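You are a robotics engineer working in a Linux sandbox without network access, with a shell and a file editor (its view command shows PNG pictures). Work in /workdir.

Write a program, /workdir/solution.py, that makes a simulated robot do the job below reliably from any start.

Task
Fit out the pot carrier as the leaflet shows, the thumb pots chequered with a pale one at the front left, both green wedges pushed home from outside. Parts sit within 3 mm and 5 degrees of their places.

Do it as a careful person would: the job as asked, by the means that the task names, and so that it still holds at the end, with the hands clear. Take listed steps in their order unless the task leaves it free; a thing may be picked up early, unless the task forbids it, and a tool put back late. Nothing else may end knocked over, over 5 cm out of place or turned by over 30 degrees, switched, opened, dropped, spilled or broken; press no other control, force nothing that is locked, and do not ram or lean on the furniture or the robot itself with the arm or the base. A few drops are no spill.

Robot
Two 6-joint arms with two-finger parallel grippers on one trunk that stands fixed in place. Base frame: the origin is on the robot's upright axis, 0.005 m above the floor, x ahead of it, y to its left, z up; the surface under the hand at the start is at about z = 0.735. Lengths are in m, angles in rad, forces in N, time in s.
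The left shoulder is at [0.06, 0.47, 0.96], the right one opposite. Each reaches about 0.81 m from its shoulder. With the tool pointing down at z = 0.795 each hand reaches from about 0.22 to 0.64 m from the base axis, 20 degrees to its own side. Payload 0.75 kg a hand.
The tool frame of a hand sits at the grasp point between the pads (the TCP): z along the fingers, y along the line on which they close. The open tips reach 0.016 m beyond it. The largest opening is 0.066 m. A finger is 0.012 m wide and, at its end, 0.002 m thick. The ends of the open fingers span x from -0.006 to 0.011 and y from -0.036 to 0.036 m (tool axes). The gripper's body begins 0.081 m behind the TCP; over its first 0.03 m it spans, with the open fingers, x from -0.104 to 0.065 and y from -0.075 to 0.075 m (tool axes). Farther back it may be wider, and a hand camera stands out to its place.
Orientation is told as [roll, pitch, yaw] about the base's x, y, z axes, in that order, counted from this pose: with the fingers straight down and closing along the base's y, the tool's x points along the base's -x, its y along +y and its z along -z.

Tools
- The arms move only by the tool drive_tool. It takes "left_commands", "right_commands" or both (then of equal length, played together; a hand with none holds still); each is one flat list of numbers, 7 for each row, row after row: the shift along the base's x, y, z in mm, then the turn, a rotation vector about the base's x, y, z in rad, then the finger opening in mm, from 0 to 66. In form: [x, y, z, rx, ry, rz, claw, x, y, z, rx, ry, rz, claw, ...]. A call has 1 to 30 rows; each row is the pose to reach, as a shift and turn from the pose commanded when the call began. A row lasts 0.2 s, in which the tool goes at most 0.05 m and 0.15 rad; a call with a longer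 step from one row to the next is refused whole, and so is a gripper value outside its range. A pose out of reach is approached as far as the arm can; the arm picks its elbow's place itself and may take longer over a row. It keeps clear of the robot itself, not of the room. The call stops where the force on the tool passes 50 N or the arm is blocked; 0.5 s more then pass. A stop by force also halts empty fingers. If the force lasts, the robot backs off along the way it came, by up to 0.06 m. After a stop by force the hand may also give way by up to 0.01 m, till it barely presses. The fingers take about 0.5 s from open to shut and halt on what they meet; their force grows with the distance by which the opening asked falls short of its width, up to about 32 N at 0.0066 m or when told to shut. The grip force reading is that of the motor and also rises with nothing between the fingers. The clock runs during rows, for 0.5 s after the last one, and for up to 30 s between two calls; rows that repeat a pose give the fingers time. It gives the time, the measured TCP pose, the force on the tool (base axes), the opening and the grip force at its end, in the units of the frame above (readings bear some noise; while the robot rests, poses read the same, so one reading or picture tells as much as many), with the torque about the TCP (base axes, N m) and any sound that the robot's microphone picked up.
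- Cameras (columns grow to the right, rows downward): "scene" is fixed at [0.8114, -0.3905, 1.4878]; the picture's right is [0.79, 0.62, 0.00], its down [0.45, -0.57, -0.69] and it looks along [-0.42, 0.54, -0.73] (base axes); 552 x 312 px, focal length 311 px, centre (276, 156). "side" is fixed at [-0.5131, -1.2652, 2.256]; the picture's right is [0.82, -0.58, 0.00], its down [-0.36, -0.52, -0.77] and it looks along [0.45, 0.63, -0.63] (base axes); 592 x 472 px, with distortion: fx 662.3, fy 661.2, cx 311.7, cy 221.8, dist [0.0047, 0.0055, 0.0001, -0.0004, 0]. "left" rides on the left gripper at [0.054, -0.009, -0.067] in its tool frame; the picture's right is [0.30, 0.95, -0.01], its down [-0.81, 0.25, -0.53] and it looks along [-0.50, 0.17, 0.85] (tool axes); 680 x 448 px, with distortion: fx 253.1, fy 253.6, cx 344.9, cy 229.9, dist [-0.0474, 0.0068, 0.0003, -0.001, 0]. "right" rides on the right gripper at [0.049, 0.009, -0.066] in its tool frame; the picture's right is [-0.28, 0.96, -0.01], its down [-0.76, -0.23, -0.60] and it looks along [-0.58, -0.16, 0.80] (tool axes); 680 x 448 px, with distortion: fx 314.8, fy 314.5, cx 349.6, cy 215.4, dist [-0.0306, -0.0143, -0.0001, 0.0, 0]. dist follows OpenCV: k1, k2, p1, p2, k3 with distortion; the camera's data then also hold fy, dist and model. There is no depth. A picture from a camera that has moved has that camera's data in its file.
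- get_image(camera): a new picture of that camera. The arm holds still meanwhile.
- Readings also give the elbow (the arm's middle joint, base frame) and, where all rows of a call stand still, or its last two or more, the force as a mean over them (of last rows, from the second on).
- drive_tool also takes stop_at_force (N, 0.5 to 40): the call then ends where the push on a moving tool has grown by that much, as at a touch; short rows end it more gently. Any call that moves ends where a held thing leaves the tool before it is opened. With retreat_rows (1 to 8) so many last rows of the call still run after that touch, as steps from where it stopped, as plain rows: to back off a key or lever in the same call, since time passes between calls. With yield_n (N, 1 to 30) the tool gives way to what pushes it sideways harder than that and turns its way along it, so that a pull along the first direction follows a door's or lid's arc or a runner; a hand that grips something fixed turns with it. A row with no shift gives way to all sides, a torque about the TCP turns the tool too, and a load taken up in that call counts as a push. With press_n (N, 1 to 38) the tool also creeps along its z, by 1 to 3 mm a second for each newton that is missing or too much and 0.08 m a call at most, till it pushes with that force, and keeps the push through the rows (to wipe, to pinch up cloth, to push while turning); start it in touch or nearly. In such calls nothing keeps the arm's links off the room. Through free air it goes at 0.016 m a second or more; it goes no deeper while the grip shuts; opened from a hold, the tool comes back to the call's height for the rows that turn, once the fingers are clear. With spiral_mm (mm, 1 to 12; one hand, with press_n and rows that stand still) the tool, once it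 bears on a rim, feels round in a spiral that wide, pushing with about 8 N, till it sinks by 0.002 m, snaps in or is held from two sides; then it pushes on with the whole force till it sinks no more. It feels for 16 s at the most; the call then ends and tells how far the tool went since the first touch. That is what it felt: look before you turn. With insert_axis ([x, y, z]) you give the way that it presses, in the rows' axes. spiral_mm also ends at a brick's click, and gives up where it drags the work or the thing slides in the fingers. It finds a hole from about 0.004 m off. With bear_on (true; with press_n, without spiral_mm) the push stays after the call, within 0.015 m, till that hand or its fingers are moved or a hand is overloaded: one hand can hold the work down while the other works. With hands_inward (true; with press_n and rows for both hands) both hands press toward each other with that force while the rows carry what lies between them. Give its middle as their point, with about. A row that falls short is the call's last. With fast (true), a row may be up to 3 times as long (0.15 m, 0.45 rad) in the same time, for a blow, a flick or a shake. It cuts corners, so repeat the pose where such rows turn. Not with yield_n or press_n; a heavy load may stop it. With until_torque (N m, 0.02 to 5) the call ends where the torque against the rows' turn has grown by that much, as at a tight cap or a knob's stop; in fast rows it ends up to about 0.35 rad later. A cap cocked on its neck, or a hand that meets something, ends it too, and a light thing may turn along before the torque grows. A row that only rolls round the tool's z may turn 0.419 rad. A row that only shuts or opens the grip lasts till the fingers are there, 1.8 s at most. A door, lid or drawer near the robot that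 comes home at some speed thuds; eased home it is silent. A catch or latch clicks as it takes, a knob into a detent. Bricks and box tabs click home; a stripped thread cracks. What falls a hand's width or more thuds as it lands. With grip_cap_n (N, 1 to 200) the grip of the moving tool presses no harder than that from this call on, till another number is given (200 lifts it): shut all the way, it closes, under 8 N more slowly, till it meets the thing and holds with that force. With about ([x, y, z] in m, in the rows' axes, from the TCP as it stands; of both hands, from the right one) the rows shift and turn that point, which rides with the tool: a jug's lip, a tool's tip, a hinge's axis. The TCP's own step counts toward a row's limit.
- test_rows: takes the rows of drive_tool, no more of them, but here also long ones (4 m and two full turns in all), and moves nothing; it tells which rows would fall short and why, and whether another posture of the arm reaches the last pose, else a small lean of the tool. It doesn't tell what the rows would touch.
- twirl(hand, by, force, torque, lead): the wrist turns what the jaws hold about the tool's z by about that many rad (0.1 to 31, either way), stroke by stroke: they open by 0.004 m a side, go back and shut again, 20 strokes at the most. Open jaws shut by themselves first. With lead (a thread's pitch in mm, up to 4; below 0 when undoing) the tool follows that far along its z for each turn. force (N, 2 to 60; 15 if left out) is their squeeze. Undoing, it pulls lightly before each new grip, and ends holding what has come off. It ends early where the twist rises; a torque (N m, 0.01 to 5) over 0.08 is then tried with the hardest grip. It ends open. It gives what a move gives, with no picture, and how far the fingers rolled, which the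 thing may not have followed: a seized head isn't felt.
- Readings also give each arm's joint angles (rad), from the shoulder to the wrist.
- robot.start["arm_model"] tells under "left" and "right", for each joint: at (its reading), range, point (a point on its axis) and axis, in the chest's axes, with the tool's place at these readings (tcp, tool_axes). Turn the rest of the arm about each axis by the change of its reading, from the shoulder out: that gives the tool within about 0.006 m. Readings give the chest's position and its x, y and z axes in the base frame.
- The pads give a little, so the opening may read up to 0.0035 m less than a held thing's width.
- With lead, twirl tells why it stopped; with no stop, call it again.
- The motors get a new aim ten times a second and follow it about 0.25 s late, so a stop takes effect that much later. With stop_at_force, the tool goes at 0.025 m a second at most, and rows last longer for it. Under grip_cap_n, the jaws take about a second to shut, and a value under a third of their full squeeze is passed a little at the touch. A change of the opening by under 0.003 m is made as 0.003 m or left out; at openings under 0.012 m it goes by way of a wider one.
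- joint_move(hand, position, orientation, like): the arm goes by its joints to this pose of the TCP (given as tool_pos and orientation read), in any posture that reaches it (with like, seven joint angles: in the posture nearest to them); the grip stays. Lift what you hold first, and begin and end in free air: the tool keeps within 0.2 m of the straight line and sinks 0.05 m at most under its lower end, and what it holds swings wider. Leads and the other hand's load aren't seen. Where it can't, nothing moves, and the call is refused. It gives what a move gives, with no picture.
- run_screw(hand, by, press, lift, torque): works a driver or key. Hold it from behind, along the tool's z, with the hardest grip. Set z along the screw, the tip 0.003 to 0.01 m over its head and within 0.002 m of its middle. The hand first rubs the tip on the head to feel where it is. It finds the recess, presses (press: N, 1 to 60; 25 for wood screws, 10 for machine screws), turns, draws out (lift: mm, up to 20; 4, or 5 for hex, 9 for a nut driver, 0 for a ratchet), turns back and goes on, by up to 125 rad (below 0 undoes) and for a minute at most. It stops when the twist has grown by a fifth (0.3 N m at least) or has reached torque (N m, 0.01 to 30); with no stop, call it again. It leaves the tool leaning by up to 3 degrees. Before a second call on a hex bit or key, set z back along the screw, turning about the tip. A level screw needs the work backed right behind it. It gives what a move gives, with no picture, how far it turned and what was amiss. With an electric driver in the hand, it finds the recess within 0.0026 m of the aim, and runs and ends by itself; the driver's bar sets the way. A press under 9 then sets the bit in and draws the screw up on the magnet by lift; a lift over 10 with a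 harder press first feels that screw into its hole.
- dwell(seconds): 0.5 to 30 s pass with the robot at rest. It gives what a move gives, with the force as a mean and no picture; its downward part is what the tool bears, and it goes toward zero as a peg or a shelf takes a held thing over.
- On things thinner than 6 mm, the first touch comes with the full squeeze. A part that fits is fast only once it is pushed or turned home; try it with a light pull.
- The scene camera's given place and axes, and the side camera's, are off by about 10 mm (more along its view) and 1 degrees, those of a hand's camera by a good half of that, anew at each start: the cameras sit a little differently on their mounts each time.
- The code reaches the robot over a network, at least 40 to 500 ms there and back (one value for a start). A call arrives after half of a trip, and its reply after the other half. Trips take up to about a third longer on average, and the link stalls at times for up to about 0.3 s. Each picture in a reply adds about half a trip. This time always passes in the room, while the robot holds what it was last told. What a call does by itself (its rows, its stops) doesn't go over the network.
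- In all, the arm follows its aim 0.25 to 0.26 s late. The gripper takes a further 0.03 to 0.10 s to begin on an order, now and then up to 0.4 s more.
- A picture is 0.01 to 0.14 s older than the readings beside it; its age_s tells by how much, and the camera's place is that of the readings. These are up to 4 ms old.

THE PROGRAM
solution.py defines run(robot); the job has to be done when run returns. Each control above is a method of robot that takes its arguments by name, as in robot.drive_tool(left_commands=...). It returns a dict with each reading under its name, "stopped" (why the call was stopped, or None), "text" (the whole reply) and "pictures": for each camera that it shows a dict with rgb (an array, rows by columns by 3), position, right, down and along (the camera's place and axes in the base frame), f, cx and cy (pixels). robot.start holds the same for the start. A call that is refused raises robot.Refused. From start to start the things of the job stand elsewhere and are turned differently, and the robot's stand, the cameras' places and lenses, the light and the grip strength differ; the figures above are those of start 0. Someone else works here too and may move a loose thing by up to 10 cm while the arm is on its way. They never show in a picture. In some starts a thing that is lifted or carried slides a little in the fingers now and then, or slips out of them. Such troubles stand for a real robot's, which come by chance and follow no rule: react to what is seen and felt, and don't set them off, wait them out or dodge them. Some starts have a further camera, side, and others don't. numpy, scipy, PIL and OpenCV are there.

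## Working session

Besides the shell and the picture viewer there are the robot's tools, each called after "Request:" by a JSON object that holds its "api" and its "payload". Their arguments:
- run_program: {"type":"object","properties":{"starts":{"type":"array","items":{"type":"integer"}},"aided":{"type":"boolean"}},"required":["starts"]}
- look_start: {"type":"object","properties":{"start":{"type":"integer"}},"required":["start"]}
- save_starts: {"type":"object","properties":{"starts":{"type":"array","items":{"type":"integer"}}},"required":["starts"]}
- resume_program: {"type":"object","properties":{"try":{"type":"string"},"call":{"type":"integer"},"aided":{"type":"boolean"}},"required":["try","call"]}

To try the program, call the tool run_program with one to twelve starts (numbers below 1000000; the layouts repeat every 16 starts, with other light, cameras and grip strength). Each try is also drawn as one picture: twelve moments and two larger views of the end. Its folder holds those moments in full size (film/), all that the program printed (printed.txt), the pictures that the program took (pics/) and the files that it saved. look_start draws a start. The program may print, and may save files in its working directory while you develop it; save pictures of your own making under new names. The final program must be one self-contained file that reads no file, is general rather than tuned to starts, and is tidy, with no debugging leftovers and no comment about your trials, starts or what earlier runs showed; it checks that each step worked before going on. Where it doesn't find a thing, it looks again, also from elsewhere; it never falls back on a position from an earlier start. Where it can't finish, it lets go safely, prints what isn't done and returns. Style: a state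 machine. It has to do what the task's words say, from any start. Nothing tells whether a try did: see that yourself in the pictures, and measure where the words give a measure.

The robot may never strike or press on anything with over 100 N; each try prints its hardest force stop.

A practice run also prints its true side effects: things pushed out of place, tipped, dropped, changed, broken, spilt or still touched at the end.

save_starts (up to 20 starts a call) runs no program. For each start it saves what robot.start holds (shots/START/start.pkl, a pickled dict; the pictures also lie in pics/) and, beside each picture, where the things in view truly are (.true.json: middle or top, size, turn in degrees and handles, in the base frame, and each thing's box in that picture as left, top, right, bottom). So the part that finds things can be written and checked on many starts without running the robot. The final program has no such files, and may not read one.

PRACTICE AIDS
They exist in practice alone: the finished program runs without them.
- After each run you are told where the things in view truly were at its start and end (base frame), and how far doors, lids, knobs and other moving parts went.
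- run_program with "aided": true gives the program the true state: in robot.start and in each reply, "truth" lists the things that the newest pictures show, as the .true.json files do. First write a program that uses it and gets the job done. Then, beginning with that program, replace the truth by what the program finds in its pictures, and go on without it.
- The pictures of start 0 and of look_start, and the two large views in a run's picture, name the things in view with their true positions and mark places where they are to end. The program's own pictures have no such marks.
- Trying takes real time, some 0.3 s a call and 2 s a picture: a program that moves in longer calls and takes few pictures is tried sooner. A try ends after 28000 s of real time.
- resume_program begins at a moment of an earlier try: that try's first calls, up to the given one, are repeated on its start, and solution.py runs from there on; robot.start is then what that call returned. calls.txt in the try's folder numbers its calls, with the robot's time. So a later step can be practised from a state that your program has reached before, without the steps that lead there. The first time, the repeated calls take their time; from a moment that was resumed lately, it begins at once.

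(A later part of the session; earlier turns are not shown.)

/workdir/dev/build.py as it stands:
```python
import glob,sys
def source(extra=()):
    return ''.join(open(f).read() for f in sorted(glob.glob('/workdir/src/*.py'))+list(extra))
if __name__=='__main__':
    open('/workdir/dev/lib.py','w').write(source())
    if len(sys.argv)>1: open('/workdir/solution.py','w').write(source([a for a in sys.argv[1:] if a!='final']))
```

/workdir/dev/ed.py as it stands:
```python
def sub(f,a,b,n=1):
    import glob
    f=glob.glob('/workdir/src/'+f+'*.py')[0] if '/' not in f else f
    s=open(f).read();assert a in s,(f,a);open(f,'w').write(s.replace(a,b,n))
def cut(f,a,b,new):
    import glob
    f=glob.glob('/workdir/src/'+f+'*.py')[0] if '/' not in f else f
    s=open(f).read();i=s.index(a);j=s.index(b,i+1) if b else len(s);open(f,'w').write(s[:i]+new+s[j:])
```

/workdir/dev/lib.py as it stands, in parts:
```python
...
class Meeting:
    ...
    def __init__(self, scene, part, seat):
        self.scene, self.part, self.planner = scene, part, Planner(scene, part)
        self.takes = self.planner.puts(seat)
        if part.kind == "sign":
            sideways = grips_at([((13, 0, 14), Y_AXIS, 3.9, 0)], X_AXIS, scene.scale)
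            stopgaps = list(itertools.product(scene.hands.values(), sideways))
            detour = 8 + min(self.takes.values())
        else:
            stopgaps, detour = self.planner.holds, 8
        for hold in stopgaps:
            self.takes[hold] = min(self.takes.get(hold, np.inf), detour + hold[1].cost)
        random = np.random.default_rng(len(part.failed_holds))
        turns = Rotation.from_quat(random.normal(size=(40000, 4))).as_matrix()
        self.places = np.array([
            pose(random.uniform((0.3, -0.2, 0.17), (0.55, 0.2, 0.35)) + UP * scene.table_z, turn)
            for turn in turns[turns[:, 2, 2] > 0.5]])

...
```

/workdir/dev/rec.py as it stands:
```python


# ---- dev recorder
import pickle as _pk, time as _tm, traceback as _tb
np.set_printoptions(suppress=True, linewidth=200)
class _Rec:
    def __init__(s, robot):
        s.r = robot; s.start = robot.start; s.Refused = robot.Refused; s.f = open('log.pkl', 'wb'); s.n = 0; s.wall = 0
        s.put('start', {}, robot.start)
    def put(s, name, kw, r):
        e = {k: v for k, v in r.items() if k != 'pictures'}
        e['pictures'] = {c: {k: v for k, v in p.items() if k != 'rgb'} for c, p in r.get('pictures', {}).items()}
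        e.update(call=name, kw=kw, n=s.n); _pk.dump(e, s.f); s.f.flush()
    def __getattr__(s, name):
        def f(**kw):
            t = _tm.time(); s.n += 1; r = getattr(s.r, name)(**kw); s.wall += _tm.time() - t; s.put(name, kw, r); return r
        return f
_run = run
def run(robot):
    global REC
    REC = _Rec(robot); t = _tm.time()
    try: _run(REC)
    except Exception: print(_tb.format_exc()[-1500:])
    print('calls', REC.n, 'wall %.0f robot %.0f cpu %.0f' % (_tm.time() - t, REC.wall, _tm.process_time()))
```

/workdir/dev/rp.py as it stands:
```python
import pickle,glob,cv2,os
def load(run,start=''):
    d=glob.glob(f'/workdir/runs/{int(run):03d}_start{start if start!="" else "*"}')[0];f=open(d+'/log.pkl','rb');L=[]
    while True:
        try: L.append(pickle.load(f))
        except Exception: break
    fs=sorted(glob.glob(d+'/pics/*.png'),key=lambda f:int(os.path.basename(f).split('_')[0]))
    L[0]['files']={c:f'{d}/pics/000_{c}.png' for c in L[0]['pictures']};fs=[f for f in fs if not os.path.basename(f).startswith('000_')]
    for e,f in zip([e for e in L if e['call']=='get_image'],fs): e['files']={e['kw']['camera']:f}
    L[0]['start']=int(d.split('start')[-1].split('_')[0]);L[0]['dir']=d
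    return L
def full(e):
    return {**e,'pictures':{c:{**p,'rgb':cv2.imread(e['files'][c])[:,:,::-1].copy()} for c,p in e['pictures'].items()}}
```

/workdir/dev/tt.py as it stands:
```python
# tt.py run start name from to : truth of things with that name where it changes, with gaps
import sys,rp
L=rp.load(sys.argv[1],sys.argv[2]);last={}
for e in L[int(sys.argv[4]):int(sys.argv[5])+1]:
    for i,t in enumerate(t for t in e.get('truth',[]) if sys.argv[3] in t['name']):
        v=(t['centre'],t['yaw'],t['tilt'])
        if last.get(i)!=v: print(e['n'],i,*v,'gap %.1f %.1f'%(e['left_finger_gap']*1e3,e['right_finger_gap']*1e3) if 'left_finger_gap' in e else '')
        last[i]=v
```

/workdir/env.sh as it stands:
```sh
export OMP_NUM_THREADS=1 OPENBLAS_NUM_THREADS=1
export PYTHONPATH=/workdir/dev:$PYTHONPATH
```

Request:
{"api": "run_program", "payload": {"starts": [98,99,104,107,108,110], "aided": true}}

```text
start 98: the program ran to its end; ended at 149 s after 44 calls; force stops 0; side effects: carrier sign was dropped, not set down; picture: runs/025_start98/film.png
truly, at the start (base frame, m): pot carrier middle [0.471, 0.221, 0.825], turned -118.0 degrees; long divider middle [0.45, 0.425, 0.767], turned -7.0 degrees; black sign middle [0.294, 0.512, 0.78], turned -97.0 degrees; short divider middle [0.393, 0.476, 0.766], turned 176.0 degrees; short divider middle [0.615, 0.488, 0.763], turned -145.0 degrees; short divider middle [0.381, 0.587, 0.763], turned 114.0 degrees; pale thumb pot middle [0.554, -0.124, 0.782], turned -104.0 degrees; dark thumb pot middle [0.244, -0.094, 0.782], turned -140.0 degrees; dark thumb pot middle [0.347, -0.032, 0.782], turned -96.0 degrees; pale thumb pot middle [0.327, -0.11, 0.782], turned 168.0 degrees; pale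 thumb pot middle [0.409, -0.037, 0.782], turned -98.0 degrees; dark thumb pot middle [0.351, 0.036, 0.782], turned -110.0 degrees; dark thumb pot middle [0.246, 0.006, 0.782], turned -74.0 degrees; pale thumb pot middle [0.517, 0.051, 0.782], turned -83.0 degrees; carrier handle middle [0.325, 0.226, 0.754], turned -99.0 degrees; locking wedge middle [0.267, 0.285, 0.753], turned -94.0 degrees
truly, at the end (base frame, m): pot carrier middle [0.471, 0.221, 0.825], turned -118.0 degrees; long divider middle [0.45, 0.425, 0.767], turned -6.0 degrees; black sign middle [0.317, 0.459, 0.767], turned 12.0 degrees; short divider middle [0.393, 0.479, 0.766], turned 174.0 degrees; short divider middle [0.615, 0.488, 0.763], turned -145.0 degrees; short divider middle [0.381, 0.587, 0.763], turned 114.0 degrees; pale thumb pot middle [0.554, -0.124, 0.782], turned -104.0 degrees; dark thumb pot middle [0.244, -0.094, 0.782], turned -140.0 degrees; dark thumb pot middle [0.347, -0.032, 0.782], turned -96.0 degrees; pale thumb pot middle [0.327, -0.11, 0.782], turned 168.0 degrees; pale thumb pot middle [0.409, -0.037, 0.782], turned -98.0 degrees; dark thumb pot middle [0.351, 0.036, 0.782], turned -110.0 degrees; dark thumb pot middle [0.246, 0.006, 0.782], turned -74.0 degrees; pale thumb pot middle [0.517, 0.051, 0.782], turned -83.0 degrees; carrier handle middle [0.325, 0.226, 0.754], turned -99.0 degrees; locking wedge middle [0.267, 0.285, 0.753], turned -94.0 degrees
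carry: dropped
recover: the sign is not in the fingers
There is no way left to fit the sign.
Not done: sign
calls 44 wall 350 robot 86 cpu 214

start 99: the program ran to its end; ended at 183 s after 57 calls; force stops 0; side effects: carrier sign on the floor; picture: runs/025_start99/film.png
truly, at the start (base frame, m): pot carrier middle [0.5, 0.206, 0.815], turned 77.0 degrees; long divider middle [0.456, 0.4, 0.756], turned -7.0 degrees; black sign middle [0.3, 0.487, 0.769], turned -97.0 degrees; short divider middle [0.461, 0.445, 0.756], turned -7.0 degrees; short divider middle [0.532, 0.526, 0.752], turned -95.0 degrees; short divider middle [0.348, 0.59, 0.752], turned 60.0 degrees; pale thumb pot middle [0.278, -0.003, 0.771], turned -102.0 degrees; dark thumb pot middle [0.242, -0.129, 0.771], turned -70.0 degrees; dark thumb pot middle [0.354, -0.117, 0.771], turned 132.0 degrees; pale thumb pot middle [0.52, -0.094, 0.771], turned -116.0 degrees; pale thumb pot middle [0.416, 0.02, 0.771], turned -85.0 degrees; dark thumb pot middle [0.438, -0.108, 0.771], turned -112.0 degrees; dark thumb pot middle [0.354, -0.018, 0.771], turned -102.0 degrees; pale thumb pot middle [0.515, -0.178, 0.771], turned -109.0 degrees; carrier handle middle [0.356, 0.206, 0.743], turned -107.0 degrees; locking wedge middle [0.289, 0.331, 0.741], turned -84.0 degrees
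truly, at the end (base frame, m): pot carrier middle [0.5, 0.206, 0.815], turned 77.0 degrees; long divider middle [0.456, 0.4, 0.756], turned -7.0 degrees; black sign middle [0.025, 0.5, -0.001], turned 147.0 degrees; short divider middle [0.461, 0.445, 0.756], turned -7.0 degrees; short divider middle [0.532, 0.526, 0.752], turned -95.0 degrees; short divider middle [0.348, 0.59, 0.752], turned 60.0 degrees; pale thumb pot middle [0.278, -0.003, 0.771], turned -102.0 degrees; dark thumb pot middle [0.242, -0.129, 0.771], turned -70.0 degrees; dark thumb pot middle [0.354, -0.117, 0.771], turned 132.0 degrees; pale thumb pot middle [0.52, -0.094, 0.771], turned -116.0 degrees; pale thumb pot middle [0.416, 0.02, 0.771], turned -85.0 degrees; dark thumb pot middle [0.438, -0.108, 0.771], turned -112.0 degrees; dark thumb pot middle [0.354, -0.018, 0.771], turned -102.0 degrees; pale thumb pot middle [0.515, -0.178, 0.771], turned -109.0 degrees; carrier handle middle [0.356, 0.206, 0.743], turned -107.0 degrees; locking wedge middle [0.289, 0.331, 0.741], turned -84.0 degrees
carry: dropped
recover: the sign is not in the fingers
grip: the sign has moved
There is no way left to fit the sign.
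Not done: sign
calls 57 wall 261 robot 105 cpu 104

start 104: the program ran to its end; ended at 329 s after 173 calls; force stops 0; side effects: none; picture: runs/025_start104/film.png
truly, at the start (base frame, m): pot carrier middle [0.469, 0.16, 0.818], turned -103.0 degrees; long divider middle [0.439, 0.377, 0.761], turned -1.0 degrees; black sign middle [0.275, 0.448, 0.773], turned -91.0 degrees; short divider middle [0.297, 0.511, 0.757], turned -79.0 degrees; short divider middle [0.58, 0.536, 0.757], turned 153.0 degrees; short divider middle [0.559, 0.46, 0.757], turned 91.0 degrees; pale thumb pot middle [0.311, -0.073, 0.776], turned 138.0 degrees; dark thumb pot middle [0.627, -0.067, 0.776], turned -65.0 degrees; dark thumb pot middle [0.378, -0.031, 0.776], turned -77.0 degrees; pale thumb pot middle [0.46, -0.138, 0.776], turned 109.0 degrees; pale thumb pot middle [0.461, -0.049, 0.776], turned -115.0 degrees; dark thumb pot middle [0.394, -0.147, 0.776], turned -89.0 degrees; dark thumb pot middle [0.558, -0.171, 0.776], turned 4.0 degrees; pale thumb pot middle [0.274, -0.139, 0.776], turned -104.0 degrees; carrier handle middle [0.364, 0.185, 0.748], turned -104.0 degrees; locking wedge middle [0.303, 0.295, 0.747], turned 153.0 degrees
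truly, at the end (base frame, m): pot carrier middle [0.473, 0.163, 0.818], turned -104.0 degrees; long divider middle [0.439, 0.377, 0.761], turned -1.0 degrees; black sign middle [0.411, 0.178, 0.777], turned -103.0 degrees; short divider middle [0.306, 0.515, 0.746], turned -88.0 degrees; short divider middle [0.58, 0.536, 0.757], turned 153.0 degrees; short divider middle [0.559, 0.46, 0.757], turned 91.0 degrees; pale thumb pot middle [0.311, -0.073, 0.776], turned 138.0 degrees; dark thumb pot middle [0.627, -0.067, 0.776], turned -65.0 degrees; dark thumb pot middle [0.378, -0.031, 0.776], turned -77.0 degrees; pale thumb pot middle [0.46, -0.138, 0.776], turned 109.0 degrees; pale thumb pot middle [0.461, -0.049, 0.776], turned -115.0 degrees; dark thumb pot middle [0.394, -0.147, 0.776], turned -89.0 degrees; dark thumb pot middle [0.558, -0.171, 0.776], turned 4.0 degrees; pale thumb pot middle [0.274, -0.139, 0.776], turned -104.0 degrees; carrier handle middle [0.364, 0.185, 0.748], turned -104.0 degrees; locking wedge middle [0.303, 0.295, 0.747], turned 153.0 degrees
carry: dropped
recover: the sign is not in the fingers
The pot carrier is fitted out.
calls 173 wall 386 robot 283 cpu 52

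start 107: the program ran to its end; ended at 276 s after 145 calls; force stops 0; side effects: none; picture: runs/025_start107/film.png
truly, at the start (base frame, m): pot carrier middle [0.474, 0.259, 0.828], turned -79.0 degrees; long divider middle [0.416, 0.452, 0.768], turned 6.0 degrees; black sign middle [0.245, 0.502, 0.781], turned -84.0 degrees; short divider middle [0.411, 0.497, 0.768], turned 6.0 degrees; short divider middle [0.578, 0.322, 0.764], turned 104.0 degrees; short divider middle [0.336, 0.616, 0.764], turned -4.0 degrees; pale thumb pot middle [0.544, 0.064, 0.784], turned -27.0 degrees; dark thumb pot middle [0.574, -0.083, 0.784], turned -61.0 degrees; dark thumb pot middle [0.304, -0.049, 0.784], turned -99.0 degrees; pale thumb pot middle [0.424, -0.129, 0.784], turned 177.0 degrees; pale thumb pot middle [0.471, 0.058, 0.784], turned -67.0 degrees; dark thumb pot middle [0.289, 0.102, 0.784], turned -88.0 degrees; dark thumb pot middle [0.39, -0.006, 0.784], turned -63.0 degrees; pale thumb pot middle [0.465, -0.032, 0.784], turned 68.0 degrees; carrier handle middle [0.352, 0.249, 0.755], turned -87.0 degrees; locking wedge middle [0.288, 0.216, 0.754], turned -165.0 degrees
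truly, at the end (base frame, m): pot carrier middle [0.474, 0.258, 0.828], turned -79.0 degrees; long divider middle [0.416, 0.452, 0.768], turned 5.0 degrees; black sign middle [0.409, 0.246, 0.785], turned 101.0 degrees; short divider middle [0.411, 0.497, 0.768], turned 6.0 degrees; short divider middle [0.578, 0.322, 0.764], turned 104.0 degrees; short divider middle [0.338, 0.631, 0.753], turned -17.0 degrees; pale thumb pot middle [0.544, 0.064, 0.784], turned -27.0 degrees; dark thumb pot middle [0.574, -0.083, 0.784], turned -61.0 degrees; dark thumb pot middle [0.304, -0.049, 0.784], turned -99.0 degrees; pale thumb pot middle [0.424, -0.129, 0.784], turned 177.0 degrees; pale thumb pot middle [0.471, 0.058, 0.784], turned -67.0 degrees; dark thumb pot middle [0.289, 0.102, 0.784], turned -88.0 degrees; dark thumb pot middle [0.39, -0.006, 0.784], turned -63.0 degrees; pale thumb pot middle [0.465, -0.032, 0.784], turned 68.0 degrees; carrier handle middle [0.352, 0.249, 0.755], turned -87.0 degrees; locking wedge middle [0.288, 0.216, 0.754], turned -165.0 degrees
carry: dropped
recover: the sign is not in the fingers
The pot carrier is fitted out.
calls 145 wall 341 robot 235 cpu 54

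start 108: the program ran to its end; ended at 274 s after 130 calls; force stops 0; side effects: none; picture: runs/025_start108/film.png
truly, at the start (base frame, m): pot carrier middle [0.451, 0.201, 0.827], turned -80.0 degrees; long divider middle [0.429, 0.41, 0.768], turned -2.0 degrees; black sign middle [0.266, 0.482, 0.781], turned -92.0 degrees; short divider middle [0.548, 0.467, 0.764], turned 138.0 degrees; short divider middle [0.32, 0.605, 0.764], turned 155.0 degrees; short divider middle [0.433, 0.545, 0.768], turned -2.0 degrees; pale thumb pot middle [0.439, -0.147, 0.784], turned -76.0 degrees; dark thumb pot middle [0.303, -0.026, 0.784], turned -147.0 degrees; dark thumb pot middle [0.448, 0.007, 0.784], turned -108.0 degrees; pale thumb pot middle [0.369, -0.02, 0.784], turned -81.0 degrees; pale thumb pot middle [0.376, -0.117, 0.784], turned 66.0 degrees; dark thumb pot middle [0.535, -0.048, 0.784], turned -103.0 degrees; dark thumb pot middle [0.664, -0.114, 0.784], turned -105.0 degrees; pale thumb pot middle [0.282, -0.139, 0.784], turned -161.0 degrees; carrier handle middle [0.325, 0.219, 0.755], turned -93.0 degrees; locking wedge middle [0.251, 0.282, 0.754], turned 68.0 degrees
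truly, at the end (base frame, m): pot carrier middle [0.451, 0.201, 0.827], turned -80.0 degrees; long divider middle [0.428, 0.41, 0.768], turned -2.0 degrees; black sign middle [0.386, 0.189, 0.785], turned 100.0 degrees; short divider middle [0.559, 0.48, 0.753], turned 140.0 degrees; short divider middle [0.32, 0.605, 0.764], turned 155.0 degrees; short divider middle [0.433, 0.545, 0.768], turned -2.0 degrees; pale thumb pot middle [0.439, -0.147, 0.784], turned -76.0 degrees; dark thumb pot middle [0.303, -0.026, 0.784], turned -147.0 degrees; dark thumb pot middle [0.448, 0.007, 0.784], turned -108.0 degrees; pale thumb pot middle [0.369, -0.02, 0.784], turned -81.0 degrees; pale thumb pot middle [0.376, -0.117, 0.784], turned 66.0 degrees; dark thumb pot middle [0.535, -0.048, 0.784], turned -103.0 degrees; dark thumb pot middle [0.664, -0.114, 0.784], turned -105.0 degrees; pale thumb pot middle [0.282, -0.139, 0.784], turned -161.0 degrees; carrier handle middle [0.325, 0.219, 0.755], turned -93.0 degrees; locking wedge middle [0.251, 0.282, 0.754], turned 68.0 degrees
carry: dropped
recover: the sign is not in the fingers
The pot carrier is fitted out.
calls 130 wall 285 robot 220 cpu 41

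start 110: the program ran to its end; ended at 269 s after 146 calls; force stops 0; side effects: none; picture: runs/025_start110/film.png
truly, at the start (base frame, m): pot carrier middle [0.506, 0.183, 0.82], turned -80.0 degrees; long divider middle [0.435, 0.436, 0.762], turned 4.0 degrees; black sign middle [0.267, 0.493, 0.774], turned -86.0 degrees; short divider middle [0.575, 0.439, 0.758], turned 88.0 degrees; short divider middle [0.574, 0.571, 0.758], turned 64.0 degrees; short divider middle [0.374, 0.597, 0.758], turned -126.0 degrees; pale thumb pot middle [0.424, 0.03, 0.777], turned -60.0 degrees; dark thumb pot middle [0.302, 0.068, 0.777], turned 114.0 degrees; dark thumb pot middle [0.647, -0.01, 0.777], turned -95.0 degrees; pale thumb pot middle [0.572, -0.137, 0.777], turned -93.0 degrees; pale thumb pot middle [0.425, -0.076, 0.777], turned -73.0 degrees; dark thumb pot middle [0.491, -0.061, 0.777], turned -109.0 degrees; dark thumb pot middle [0.314, -0.116, 0.777], turned -78.0 degrees; pale thumb pot middle [0.501, 0.0, 0.777], turned -102.0 degrees; carrier handle middle [0.359, 0.226, 0.749], turned -86.0 degrees; locking wedge middle [0.293, 0.253, 0.748], turned -154.0 degrees
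truly, at the end (base frame, m): pot carrier middle [0.505, 0.182, 0.82], turned -79.0 degrees; long divider middle [0.435, 0.436, 0.762], turned 4.0 degrees; black sign middle [0.442, 0.17, 0.778], turned -79.0 degrees; short divider middle [0.575, 0.439, 0.758], turned 88.0 degrees; short divider middle [0.574, 0.571, 0.758], turned 64.0 degrees; short divider middle [0.367, 0.604, 0.747], turned -131.0 degrees; pale thumb pot middle [0.424, 0.03, 0.777], turned -60.0 degrees; dark thumb pot middle [0.302, 0.068, 0.777], turned 114.0 degrees; dark thumb pot middle [0.647, -0.01, 0.777], turned -95.0 degrees; pale thumb pot middle [0.572, -0.137, 0.777], turned -93.0 degrees; pale thumb pot middle [0.425, -0.076, 0.777], turned -73.0 degrees; dark thumb pot middle [0.491, -0.061, 0.777], turned -109.0 degrees; dark thumb pot middle [0.314, -0.116, 0.777], turned -78.0 degrees; pale thumb pot middle [0.501, 0.0, 0.777], turned -102.0 degrees; carrier handle middle [0.359, 0.226, 0.749], turned -86.0 degrees; locking wedge middle [0.293, 0.253, 0.748], turned -154.0 degrees
carry: dropped
recover: the sign is not in the fingers
The pot carrier is fitted out.
calls 146 wall 329 robot 225 cpu 51
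```

```bash
cd /workdir && . env.sh; for s in 104 107 108 110; do echo "== $s"; grep -n "NOTE drop\|HAND_OVER\|PICK\|ENTER\|FEED" runs/025_start$s/trace.txt | cut -d: -f2- | cut -c1-110 | tr '\n' ';'; echo; python3 dev/tt.py 25 $s "short div" 1 200 | awk 'NR>3' | head -8; done; echo == 99; cat runs/025_start99/trace.txt | cut -c1-140 | tail -32; python3 dev/tt.py 25 99 sign 20 60
```

```text
== 104
22 PICK sign -> sign left at [0.274 0.446 0.745] x 0 tilt 20 slack 0 open 30 cpu 25;35 NOTE drop sign [0.276 0.452 0.838];54 PICK sign -> sign left at [0.29  0.531 0.749] x 21 tilt 90 slack 0 open 66 cpu 42;65 HAND_OVER cpu 43;88 ENTER cpu 45;152 FEED cpu 50;
36 0 [0.306, 0.515, 0.746] -88.0 90 gap 66.0 66.0
== 107
22 PICK sign -> sign left at [0.243 0.5   0.752] x 0 tilt 0 slack 7 open 30 cpu 27;33 NOTE drop sign [0.294 0.472 0.935];44 PICK sign -> sign left at [0.343 0.619 0.754] x -22 tilt 90 slack 0 open 66 cpu 44;59 HAND_OVER cpu 45;75 HAND_OVER cpu 47;101 ENTER cpu 50;126 FEED cpu 52;
34 2 [0.338, 0.631, 0.753] -17.0 90 gap 66.1 66.1
== 108
24 PICK sign -> sign left at [0.272 0.481 0.752] x 0 tilt 20 slack 0 open 30 cpu 24;37 NOTE drop sign [0.361 0.412 0.943];48 PICK sign -> sign left at [0.585 0.468 0.758] x -22 tilt 90 slack 0 open 66 cpu 33;59 HAND_OVER cpu 34;78 HAND_OVER cpu 36;103 ENTER cpu 39;112 FEED cpu 39;
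38 0 [0.559, 0.48, 0.753] 140.0 90 gap 65.8 66.0
== 110
22 PICK sign -> sign left at [0.271 0.489 0.744] x 0 tilt 20 slack 0 open 30 cpu 25;35 NOTE drop sign [0.322 0.478 0.937];46 PICK sign -> sign left at [0.345 0.483 0.742] x 21 tilt 90 slack 0 open 66 cpu 41;59 HAND_OVER cpu 42;86 HAND_OVER cpu 45;114 ENTER cpu 48;128 FEED cpu 49;
36 2 [0.367, 0.604, 0.747] -131.0 90 gap 66.0 66.0
== 99
29   look l st100/228 si80/360 tool[11.1 -1.0 -20.9 | 0.4 -0.5 0.3]
31   look l st100/151 si86/360 tool[-1.4 -0.4 0.7 | 0.6 -0.2 0.6]
32 LIFT cpu 25
34   look l si98/182 [230.7 320.1 35.7 | -0.4 -0.3 5.6] in[0.7 -0.0 -1.6 | 0.0 0.2 -0.1] gap 3.0
35 NOTE drop sign [0.306 0.492 0.915]
37 TROUBLE dropped
37 RECOVER cpu 25
37 TROUBLE the sign is not in the fingers
37 RECOVER cpu 25
37 CHOOSE cpu 25
37 SEARCH cpu 25
39   look l 
41   look l 
43   look l 
45   look l 
45 CHOOSE cpu 29
45 PICK sign -> sign left at [0.542 0.538 0.736] x -22 tilt 90 slack 0 open 66 cpu 32
47    moved si [-11.7 -11.1   1.8] [ -2.5   1.  -16.5]
47   look l si71/158 tool[-2.6 -13.2 -173.5 | -2.3 -16.1 2.1]
47 CHOOSE cpu 32
47 PICK sign -> sign left at [0.529 0.538 0.727] x -22 tilt 90 slack 0 open 66 cpu 34
49    moved si [-2.7  3.5  1.6] [ 0.9  0.9 -9.1]
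49   look l si79/138 tool[35.7 -8.7 -167.5 | 1.1 -9.3 0.6]
50 GRIP cpu 34
51   look l si62/180 tool[7.2 -1.7 -27.7 | -0.6 0.1 -0.8]
53   look l si58/198 tool[1.9 -0.7 -8.1 | -0.1 0.1 -1.5]
55    moved si [11.4 -9.4 -9.4] [ 0.3 -0.1  6.8]
55   look l si71/184 tool[4.8 -9.8 -24.0 | 0.1 6.9 -2.0]
55 TROUBLE the sign has moved
55 RECOVER cpu 34
56 CHOOSE cpu 34
56 FINISH cpu 104
20 0 [0.3, 0.487, 0.769] -97.0 0 
32 0 [0.301, 0.487, 0.769] -97.0 0 gap 3.0 65.9
33 0 [0.301, 0.487, 0.808] -97.0 0 gap 3.0 65.9
35 0 [0.303, 0.49, 0.943] -96.0 1 gap 3.0 65.9
36 0 [0.115, 0.656, 0.047] -30.0 106 gap 65.9 65.9
37 0 [0.025, 0.5, -0.001] 147.0 90 gap 0.0 65.9
```

```bash
cd /workdir/dev && . ../env.sh && cat > slips.py <<'E'
# real slip-outs and outside disturbances in the logged runs
from rp import *
import numpy as np,sys
np.set_printoptions(precision=3,suppress=True)
N=0
for d in sorted(glob.glob('/workdir/runs/0*_start*')):
    r,s=d.split('/')[-1].split('_start')
    if int(r)<int(sys.argv[1]) or not os.path.exists(d+'/trace.txt') or not s.isdigit(): continue
    L=load(r,s);N+=1;prev=None;last=None
    T=[l.split() for l in open(d+'/trace.txt')]
    for e in L:
        if e['call']=='drive_tool':
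            h='left' if 'left_commands' in e['kw'] else 'right'
            if e['stopped'] and 'left the tool' in e['stopped']:
                pk=[t for t in T if int(t[0])<e['n'] and t[1]=='PICK'][-1];st=[t for t in T if int(t[0])<e['n'] and t[1].isupper()][-1]
                print('SLIP',r,s,e['n'],' '.join(pk[2:5]),st[:2],'from',np.array(prev[h+'_tool_pos']),'at',np.array(e[h+'_tool_pos']),'dt %.1f'%(e['time']-prev['time']))
            prev=e
        tr=e.get('truth')
        if tr and last and prev:
            for t in tr:
                c=np.array(t['centre']);same=[np.array(u['centre']) for u in last if u['name']==t['name']]
                if len(same)!=sum(u['name']==t['name'] for u in tr): continue
                dd=min(np.linalg.norm(c-u) for u in same)
                if dd>.015 and min(np.linalg.norm(c-prev[k+'_tool_pos']) for k in ('left','right'))>.09 and min(abs(c[2]-u[2]) for u in same)<.002:
                    pk=([u for u in T if int(u[0])<e['n'] and u[1]=='PICK'] or [['']*6])[-1]
                    print('MOVED',r,s,e['n'],t['name'],'%.0f mm'%(dd*1e3),'during',pk[0],' '.join(pk[2:5]))
        if tr: last=tr
print(N,'tries')
E
python3 slips.py 12
```

```text
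MOVED 012 34 359 short divider 17 mm during 343 pale pot 3
MOVED 012 34 359 pale thumb pot 17 mm during 343 pale pot 3
MOVED 012 34 361 short divider 16 mm during 343 pale pot 3
MOVED 012 34 361 pale thumb pot 16 mm during 343 pale pot 3
MOVED 012 39 535 black sign 16 mm during 527 handle -> table
MOVED 012 39 535 dark thumb pot 15 mm during 527 handle -> table
MOVED 012 39 537 pot carrier 15 mm during 527 handle -> table
MOVED 012 39 537 black sign 19 mm during 527 handle -> table
MOVED 012 39 537 short divider 16 mm during 527 handle -> table
MOVED 012 39 537 short divider 15 mm during 527 handle -> table
MOVED 012 39 537 short divider 15 mm during 527 handle -> table
MOVED 012 39 537 pale thumb pot 17 mm during 527 handle -> table
MOVED 012 39 537 dark thumb pot 18 mm during 527 handle -> table
MOVED 012 39 537 pale thumb pot 19 mm during 527 handle -> table
MOVED 012 39 537 dark thumb pot 18 mm during 527 handle -> table
MOVED 012 39 537 dark thumb pot 15 mm during 527 handle -> table
SLIP 013 33 631 pale pot 4 ['630', 'RECOVER'] from [ 0.635 -0.004  0.984] at [ 0.631 -0.01   0.792] dt 10.6
MOVED 013 36 630 pot carrier 16 mm during 615 pale pot 4
MOVED 013 36 630 black sign 22 mm during 615 pale pot 4
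MOVED 013 36 630 short divider 16 mm during 615 pale pot 4
MOVED 013 36 630 short divider 19 mm during 615 pale pot 4
MOVED 013 36 630 pale thumb pot 18 mm during 615 pale pot 4
MOVED 013 36 630 pale thumb pot 24 mm during 615 pale pot 4
MOVED 013 36 632 pot carrier 16 mm during 615 pale pot 4
MOVED 013 36 632 black sign 23 mm during 615 pale pot 4
MOVED 013 36 632 short divider 15 mm during 615 pale pot 4
MOVED 013 36 632 short divider 22 mm during 615 pale pot 4
MOVED 013 36 632 pale thumb pot 16 mm during 615 pale pot 4
MOVED 013 36 632 pale thumb pot 17 mm during 615 pale pot 4
MOVED 013 36 632 pale thumb pot 27 mm during 615 pale pot 4
MOVED 013 38 996 pale thumb pot 15 mm during 984 right wedge ->
MOVED 013 41 6 pot carrier 31 mm during    
MOVED 018 45 507 dark thumb pot 47 mm during 502 dark pot 1
MOVED 018 49 457 short divider 17 mm during 445 pale pot 4
MOVED 018 49 457 pale thumb pot 17 mm during 445 pale pot 4
MOVED 018 49 457 pale thumb pot 18 mm during 445 pale pot 4
SLIP 019 51 317 pale pot 1 ['316', 'CARRY'] from [0.277 0.001 0.837] at [0.356 0.017 1.006] dt 3.9
MOVED 019 52 489 pale thumb pot 15 mm during 477 pale pot 4
MOVED 019 54 25 pot carrier 49 mm during 22 long divider ->
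MOVED 019 54 910 dark thumb pot 17 mm during 895 right wedge ->
MOVED 019 54 910 pale thumb pot 15 mm during 895 right wedge ->
MOVED 019 54 1053 dark thumb pot 15 mm during 1037 None -> table
MOVED 019 55 700 carrier handle 16 mm during 692 handle -> table
MOVED 019 55 702 carrier handle 16 mm during 692 handle -> table
MOVED 019 55 704 carrier handle 16 mm during 692 handle -> table
MOVED 019 55 706 carrier handle 16 mm during 692 handle -> table
MOVED 019 55 708 carrier handle 17 mm during 692 handle -> table
MOVED 020 65 319 pale thumb pot 78 mm during 306 pale pot 1
MOVED 020 65 456 dark thumb pot 46 mm during 442 dark pot 1
MOVED 020 66 438 pale thumb pot 17 mm during 422 pale pot 2
MOVED 020 66 438 pale thumb pot 44 mm during 422 pale pot 2
MOVED 020 67 174 short divider 109 mm during 162 middle short divider
MOVED 020 67 257 pale thumb pot 123 mm during 245 pale pot 1
MOVED 020 67 331 pale thumb pot 128 mm during 318 pale pot 2
MOVED 020 69 527 dark thumb pot 31 mm during 514 pale pot 1
MOVED 020 69 625 pale thumb pot 57 mm during 613 pale pot 2
MOVED 020 71 85 locking wedge 128 mm during 57 long divider ->
MOVED 020 71 98 locking wedge 128 mm during 94 long divider ->
MOVED 020 71 268 locking wedge 128 mm during 249 pale pot 1
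MOVED 020 71 271 locking wedge 128 mm during 249 pale pot 1
MOVED 020 71 275 locking wedge 128 mm during 273 pale pot 1
MOVED 020 71 286 locking wedge 128 mm during 273 pale pot 1
MOVED 020 71 484 dark thumb pot 66 mm during 468 dark pot 1
MOVED 020 71 489 locking wedge 129 mm during 468 dark pot 1
MOVED 020 71 491 locking wedge 129 mm during 468 dark pot 1
MOVED 020 71 494 locking wedge 129 mm during 468 dark pot 1
MOVED 020 71 540 locking wedge 129 mm during 496 dark pot 1
MOVED 020 71 557 locking wedge 129 mm during 540 handle -> handle
MOVED 020 71 559 locking wedge 129 mm during 540 handle -> handle
MOVED 020 71 573 locking wedge 129 mm during 540 handle -> handle
MOVED 020 71 579 locking wedge 129 mm during 540 handle -> handle
MOVED 020 71 606 locking wedge 129 mm during 540 handle -> handle
MOVED 020 71 610 locking wedge 129 mm during 540 handle -> handle
MOVED 020 72 134 short divider 84 mm during 111 middle short divider
MOVED 020 72 514 dark thumb pot 19 mm during 498 pale pot 1
MOVED 020 72 590 pale thumb pot 76 mm during 576 pale pot 2
MOVED 020 72 702 pale thumb pot 18 mm during 680 dark pot 1
MOVED 020 72 745 dark thumb pot 119 mm during 730 dark pot 1
MOVED 021 64 206 short divider 180 mm during 193 middle short divider
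MOVED 021 64 718 pale thumb pot 16 mm during 703 pale pot 4
MOVED 021 68 60 short divider 177 mm during 47 middle short divider
SLIP 021 73 57 long divider -> ['56', 'LIFT'] from [0.61  0.345 0.759] at [0.611 0.344 0.8  ] dt 2.1
MOVED 021 73 450 pale thumb pot 179 mm during 433 pale pot 3
MOVED 021 73 534 pot carrier 16 mm during 520 pale pot 4
MOVED 021 73 534 black sign 17 mm during 520 pale pot 4
MOVED 021 73 534 short divider 16 mm during 520 pale pot 4
MOVED 021 73 534 pale thumb pot 17 mm during 520 pale pot 4
MOVED 021 73 534 pale thumb pot 17 mm during 520 pale pot 4
MOVED 021 73 534 pale thumb pot 17 mm during 520 pale pot 4
MOVED 021 74 371 pale thumb pot 178 mm during 355 pale pot 3
MOVED 021 74 458 dark thumb pot 38 mm during 443 pale pot 4
SLIP 021 75 220 sign -> sign ['219', 'HAND_OVER'] from [0.314 0.55  0.804] at [0.325 0.549 1.049] dt 4.0
MOVED 021 75 406 pale thumb pot 92 mm during 389 pale pot 3
MOVED 022 81 440 pale thumb pot 78 mm during 435 pale pot 1
MOVED 022 81 611 black sign 16 mm during 603 pale pot 4
MOVED 022 81 613 black sign 18 mm during 603 pale pot 4
MOVED 022 81 613 pale thumb pot 16 mm during 603 pale pot 4
MOVED 022 81 613 pale thumb pot 15 mm during 603 pale pot 4
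MOVED 022 83 650 dark thumb pot 16 mm during 644 dark pot 3
MOVED 022 84 536 short divider 15 mm during 520 pale pot 4
MOVED 022 84 811 carrier handle 17 mm during 799 handle -> table
MOVED 022 84 985 pale thumb pot 15 mm during 977 None -> table
MOVED 022 84 987 dark thumb pot 16 mm during 977 None -> table
MOVED 022 84 989 pale thumb pot 16 mm during 977 None -> table
MOVED 022 84 989 dark thumb pot 16 mm during 977 None -> table
SLIP 022 85 85 middle short divider ['84', 'CARRY'] from [0.521 0.515 0.813] at [0.522 0.515 0.945] dt 3.2
SLIP 023 88 625 dark pot 4 ['624', 'SET_DOWN'] from [ 0.316 -0.06   0.817] at [ 0.315 -0.061  0.816] dt 2.1
MOVED 023 89 438 pot carrier 16 mm during 426 pale pot 4
MOVED 023 89 438 long divider 16 mm during 426 pale pot 4
MOVED 023 89 438 black sign 16 mm during 426 pale pot 4
MOVED 023 89 438 short divider 16 mm during 426 pale pot 4
MOVED 023 89 438 short divider 16 mm during 426 pale pot 4
MOVED 023 89 438 short divider 16 mm during 426 pale pot 4
MOVED 023 89 438 pale thumb pot 17 mm during 426 pale pot 4
MOVED 023 89 438 pale thumb pot 16 mm during 426 pale pot 4
MOVED 023 89 438 pale thumb pot 16 mm during 426 pale pot 4
MOVED 023 89 440 pot carrier 20 mm during 426 pale pot 4
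MOVED 023 89 440 long divider 20 mm during 426 pale pot 4
MOVED 023 89 440 black sign 20 mm during 426 pale pot 4
MOVED 023 89 440 short divider 20 mm during 426 pale pot 4
MOVED 023 89 440 short divider 19 mm during 426 pale pot 4
MOVED 023 89 440 short divider 19 mm during 426 pale pot 4
MOVED 023 89 440 pale thumb pot 19 mm during 426 pale pot 4
MOVED 023 89 440 pale thumb pot 20 mm during 426 pale pot 4
MOVED 023 89 440 pale thumb pot 20 mm during 426 pale pot 4
MOVED 023 89 715 carrier handle 27 mm during 703 handle -> table
MOVED 023 90 465 dark thumb pot 48 mm during 461 pale pot 3
MOVED 023 90 466 dark thumb pot 28 mm during 461 pale pot 3
MOVED 023 90 467 dark thumb pot 22 mm during 461 pale pot 3
MOVED 023 94 501 pale thumb pot 21 mm during 494 pale pot 1
MOVED 024 100 561 pot carrier 18 mm during 547 pale pot 4
MOVED 024 100 561 long divider 18 mm during 547 pale pot 4
MOVED 024 100 561 black sign 18 mm during 547 pale pot 4
MOVED 024 100 561 short divider 18 mm during 547 pale pot 4
MOVED 024 100 561 short divider 18 mm during 547 pale pot 4
MOVED 024 100 561 short divider 18 mm during 547 pale pot 4
MOVED 024 100 561 pale thumb pot 18 mm during 547 pale pot 4
MOVED 024 100 561 pale thumb pot 19 mm during 547 pale pot 4
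MOVED 024 100 561 pale thumb pot 18 mm during 547 pale pot 4
MOVED 024 102 903 short divider 15 mm during 894 right wedge ->
MOVED 024 102 903 pale thumb pot 18 mm during 894 right wedge ->
MOVED 024 102 903 dark thumb pot 16 mm during 894 right wedge ->
MOVED 024 102 903 dark thumb pot 15 mm during 894 right wedge ->
MOVED 024 102 905 pot carrier 20 mm during 894 right wedge ->
MOVED 024 102 905 long divider 21 mm during 894 right wedge ->
MOVED 024 102 905 short divider 18 mm during 894 right wedge ->
MOVED 024 102 905 short divider 20 mm during 894 right wedge ->
MOVED 024 102 905 short divider 24 mm during 894 right wedge ->
MOVED 024 102 905 pale thumb pot 20 mm during 894 right wedge ->
MOVED 024 102 905 dark thumb pot 20 mm during 894 right wedge ->
MOVED 024 102 905 dark thumb pot 17 mm during 894 right wedge ->
MOVED 024 102 905 pale thumb pot 22 mm during 894 right wedge ->
MOVED 024 102 905 pale thumb pot 29 mm during 894 right wedge ->
MOVED 024 102 905 dark thumb pot 25 mm during 894 right wedge ->
MOVED 024 102 905 dark thumb pot 25 mm during 894 right wedge ->
MOVED 024 102 905 pale thumb pot 15 mm during 894 right wedge ->
MOVED 024 102 905 carrier handle 20 mm during 894 right wedge ->
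MOVED 024 102 907 pot carrier 21 mm during 894 right wedge ->
MOVED 024 102 907 long divider 22 mm during 894 right wedge ->
MOVED 024 102 907 black sign 16 mm during 894 right wedge ->
MOVED 024 102 907 short divider 20 mm during 894 right wedge ->
MOVED 024 102 907 short divider 23 mm during 894 right wedge ->
MOVED 024 102 907 short divider 26 mm during 894 right wedge ->
MOVED 024 102 907 pale thumb pot 21 mm during 894 right wedge ->
MOVED 024 102 907 dark thumb pot 22 mm during 894 right wedge ->
MOVED 024 102 907 dark thumb pot 17 mm during 894 right wedge ->
MOVED 024 102 907 pale thumb pot 24 mm during 894 right wedge ->
MOVED 024 102 907 pale thumb pot 31 mm during 894 right wedge ->
MOVED 024 102 907 dark thumb pot 26 mm during 894 right wedge ->
MOVED 024 102 907 dark thumb pot 27 mm during 894 right wedge ->
MOVED 024 102 907 pale thumb pot 16 mm during 894 right wedge ->
MOVED 024 102 907 carrier handle 22 mm during 894 right wedge ->
MOVED 024 102 1004 pot carrier 16 mm during 990 None -> table
MOVED 024 102 1004 long divider 16 mm during 990 None -> table
MOVED 024 102 1004 short divider 16 mm during 990 None -> table
MOVED 024 102 1004 short divider 16 mm during 990 None -> table
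MOVED 024 102 1004 short divider 18 mm during 990 None -> table
MOVED 024 102 1004 dark thumb pot 18 mm during 990 None -> table
MOVED 024 102 1004 pale thumb pot 17 mm during 990 None -> table
MOVED 024 102 1004 pale thumb pot 21 mm during 990 None -> table
MOVED 024 102 1004 dark thumb pot 18 mm during 990 None -> table
MOVED 024 102 1004 dark thumb pot 18 mm during 990 None -> table
MOVED 024 102 1004 carrier handle 16 mm during 990 None -> table
MOVED 024 102 1006 long divider 15 mm during 990 None -> table
MOVED 024 102 1006 short divider 16 mm during 990 None -> table
MOVED 024 102 1006 dark thumb pot 16 mm during 990 None -> table
MOVED 024 102 1006 pale thumb pot 18 mm during 990 None -> table
MOVED 024 102 1006 dark thumb pot 15 mm during 990 None -> table
MOVED 024 102 1006 dark thumb pot 16 mm during 990 None -> table
MOVED 024 97 555 pot carrier 16 mm during 541 pale pot 4
MOVED 024 97 555 black sign 16 mm during 541 pale pot 4
MOVED 024 97 555 short divider 16 mm during 541 pale pot 4
MOVED 024 97 555 short divider 16 mm during 541 pale pot 4
MOVED 024 97 555 short divider 16 mm during 541 pale pot 4
MOVED 024 97 555 pale thumb pot 15 mm during 541 pale pot 4
MOVED 024 97 555 pale thumb pot 16 mm during 541 pale pot 4
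MOVED 024 97 555 pale thumb pot 16 mm during 541 pale pot 4
MOVED 024 97 835 carrier handle 16 mm during 823 handle -> table
MOVED 024 97 837 carrier handle 20 mm during 823 handle -> table
MOVED 024 97 839 carrier handle 20 mm during 823 handle -> table
MOVED 024 97 1004 pot carrier 33 mm during 993 left wedge ->
MOVED 024 97 1004 long divider 33 mm during 993 left wedge ->
MOVED 024 97 1004 black sign 33 mm during 993 left wedge ->
MOVED 024 97 1004 short divider 26 mm during 993 left wedge ->
MOVED 024 97 1004 short divider 26 mm during 993 left wedge ->
MOVED 024 97 1004 short divider 34 mm during 993 left wedge ->
MOVED 024 97 1004 pale thumb pot 33 mm during 993 left wedge ->
MOVED 024 97 1004 dark thumb pot 34 mm during 993 left wedge ->
MOVED 024 97 1004 dark thumb pot 33 mm during 993 left wedge ->
MOVED 024 97 1004 pale thumb pot 34 mm during 993 left wedge ->
MOVED 024 97 1004 pale thumb pot 33 mm during 993 left wedge ->
MOVED 024 97 1004 dark thumb pot 33 mm during 993 left wedge ->
MOVED 024 97 1004 dark thumb pot 33 mm during 993 left wedge ->
MOVED 024 97 1004 pale thumb pot 33 mm during 993 left wedge ->
MOVED 024 97 1004 carrier handle 33 mm during 993 left wedge ->
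MOVED 024 97 1010 dark thumb pot 41 mm during 993 left wedge ->
MOVED 024 97 1012 short divider 32 mm during 993 left wedge ->
MOVED 024 97 1012 pale thumb pot 76 mm during 993 left wedge ->
MOVED 024 97 1012 dark thumb pot 35 mm during 993 left wedge ->
MOVED 024 97 1012 pale thumb pot 32 mm during 993 left wedge ->
MOVED 024 97 1012 pale thumb pot 71 mm during 993 left wedge ->
MOVED 024 97 1012 carrier handle 19 mm during 993 left wedge ->
MOVED 024 97 1019 dark thumb pot 70 mm during 993 left wedge ->
MOVED 024 97 1019 pale thumb pot 45 mm during 993 left wedge ->
SLIP 024 98 422 sign -> sign ['421', 'NOTE'] from [0.413 0.243 1.004] at [0.336 0.468 1.014] dt 6.0
SLIP 024 99 159 left short divider ['158', 'CARRY'] from [0.597 0.484 0.805] at [0.598 0.443 0.978] dt 3.4
MOVED 024 99 159 short divider 38 mm during 148 left short divider
SLIP 024 99 177 left short divider ['176', 'LIFT'] from [0.601 0.48  0.766] at [0.601 0.48  0.805] dt 2.4
SLIP 024 99 365 sign -> sign ['361', 'NOTE'] from [0.298 0.477 0.976] at [0.309 0.478 0.913] dt 1.6
71 tries
```

```bash
cd /workdir && awk '$1>=65 && $1<=156' runs/025_start104/trace.txt | sed -e 's/ car .*//' -e 's/ca[lr0-9,/]* //' -e 's/  look//' | cut -c1-150; tail -12 runs/025_start98/trace.txt | cut -c1-150; . env.sh; python3 dev/tt.py 25 98 sign 30 44
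```

```text
65  l si99/303 [-349.8 -200.6 12.4 | 86.6 -44.5 -58.9] in[-0.5 -0.1 -1.9 | -0.5 1.1 -2.0] gap 53.6
65 CARRY cpu 43
65 HAND_OVER cpu 43
68  l si97/319 [-240.6 54.2 233.6 | 11.3 11.3 -25.3] in[-0.7 0.1 -1.6 | -0.1 1.0 -1.7] gap 53.6
71    moved si [0.2 0.4 0.1] [ 1.1 -0.5  0.2]
71  r sil98/309,r94/124 [-240.2 54.9 235.3 | 12.0 10.7 -25.5]
72 GRIP cpu 43
74  r sir92/111,l95/332 tool[-14.7 -0.6 -26.0 | -0.3 -0.3 -0.1]
77  r sir93/36,l94/292 tool[0.2 -0.3 1.3 | -0.1 -0.3 -0.2]
78 LIFT cpu 44
82  r  [-240.0 54.7 234.3 | 11.8 10.9 -25.3] in[-0.5 -0.0 -1.6 | 0.0 0.3 0.0] gap 2.8
82 CARRY cpu 44
84  r [3.1 2.1 167.9 | -1.8 -6.8 -1.4] in[-0.5 -0.0 -1.6 | 0.0 0.3 0.0] gap 2.8
88  r sil94/136 [-2.9 0.8 45.8 | -0.2 0.1 0.1] in[0.4 -0.0 -2.2 | 0.1 0.6 -0.0] gap 2.8
88 ENTER cpu 45
93  r sil91/133 [-0.0 -0.5 35.7 | -0.1 -0.5 0.0] in[0.6 -0.0 -2.1 | 0.1 0.6 0.0] gap 2.8
96  r sil92/131 [0.9 -0.9 30.0 | -0.1 -0.9 -0.0] in[0.6 -0.0 -2.1 | 0.1 0.5 0.0] gap 2.8
102  r sil91/131 [-0.5 -0.1 35.7 | -0.3 -0.3 0.1] in[0.7 -0.0 -2.1 | 0.1 0.4 0.0] gap 2.8
105  r sil91/131 [0.3 -0.4 29.8 | -0.3 -0.9 -0.1] in[0.8 -0.1 -2.1 | 0.0 0.3 0.1] gap 2.8
112  r sil91/133 [-0.7 -0.3 34.0 | 0.1 -0.1 -0.7] in[0.9 -0.1 -2.1 | 0.0 0.1 0.1] gap 2.8
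115  r sil92/133 [1.1 -1.3 30.4 | -0.2 -0.6 -0.7] in[0.9 -0.1 -2.1 | 0.0 0.1 0.1] gap 2.8
122  r sil89/130 [-2.3 0.2 31.8 | 0.0 0.1 0.1] in[1.0 -0.1 -2.2 | 0.0 -0.0 0.1] gap 2.8
125  r sil90/131 [-1.5 -0.6 33.4 | -0.1 -0.1 -0.4] in[1.0 -0.1 -2.2 | -0.0 -0.1 0.1] gap 2.8
129  r sil93/133 [-0.7 0.4 36.0 | 0.2 -0.1 -0.3] in[1.1 -0.1 -2.2 | -0.0 -0.1 0.1] gap 2.8
132  r sil91/132 [1.6 -0.7 29.8 | -0.3 -0.8 -0.1] in[1.1 -0.1 -2.1 | -0.0 -0.1 0.1] gap 2.8
139  r sil92/132 [-0.8 1.0 37.3 | -0.3 -0.4 0.5] in[1.2 -0.1 -2.1 | -0.0 -0.2 0.1] gap 2.8
146  r sil93/131 [-2.6 0.3 35.3 | -0.3 -0.3 0.5] in[1.2 -0.1 -2.1 | -0.0 -0.2 0.1] gap 2.8
149  r sil94/131 [-2.1 -0.1 28.4 | -0.4 -0.4 0.4] in[1.4 -0.1 -2.0 | -0.0 -0.2 0.1] gap 2.8
152  r sil93/119 [-1.8 -0.3 27.0 | -0.4 -0.6 0.4] in[1.4 -0.1 -2.1 | -0.0 -0.2 0.1] gap 2.8
152 FEED cpu 50
155  r sil89/99 [-1.0 -0.6 13.7 | -0.4 -0.2 0.8] in[1.4 -0.1 -2.0 | -0.0 -0.2 0.1] gap 2.8
35 RECOVER cpu 24
35 TROUBLE the sign is not in the fingers
35 RECOVER cpu 24
35 CHOOSE cpu 24
35 SEARCH cpu 24
37    moved sh [-0.6 -4.1 -0.3] [ 0.5  0.  -2.3]
37   look l 
39   look l st!50/116
41   look l 
43   look l 
43 CHOOSE cpu 28
43 FINISH cpu 214
30 0 [0.293, 0.512, 0.78] -97.0 0 gap 2.7 66.0
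31 0 [0.29, 0.512, 0.817] -97.0 0 gap 2.7 66.0
33 0 [0.352, 0.452, 0.963] -164.0 2 gap 2.7 66.0
34 0 [0.317, 0.459, 0.767] 12.0 52 gap 66.0 66.0
```

```bash
cd /workdir && . env.sh && python3 - <<'E'
from ed import *
sub('g_','detour = 8 + min(self.takes.values())','detour = 2 + min(self.takes.values())')
E
python3 dev/build.py; python3 dev/build.py dev/hooks.py dev/rec.py
```

```text
(no output)
```

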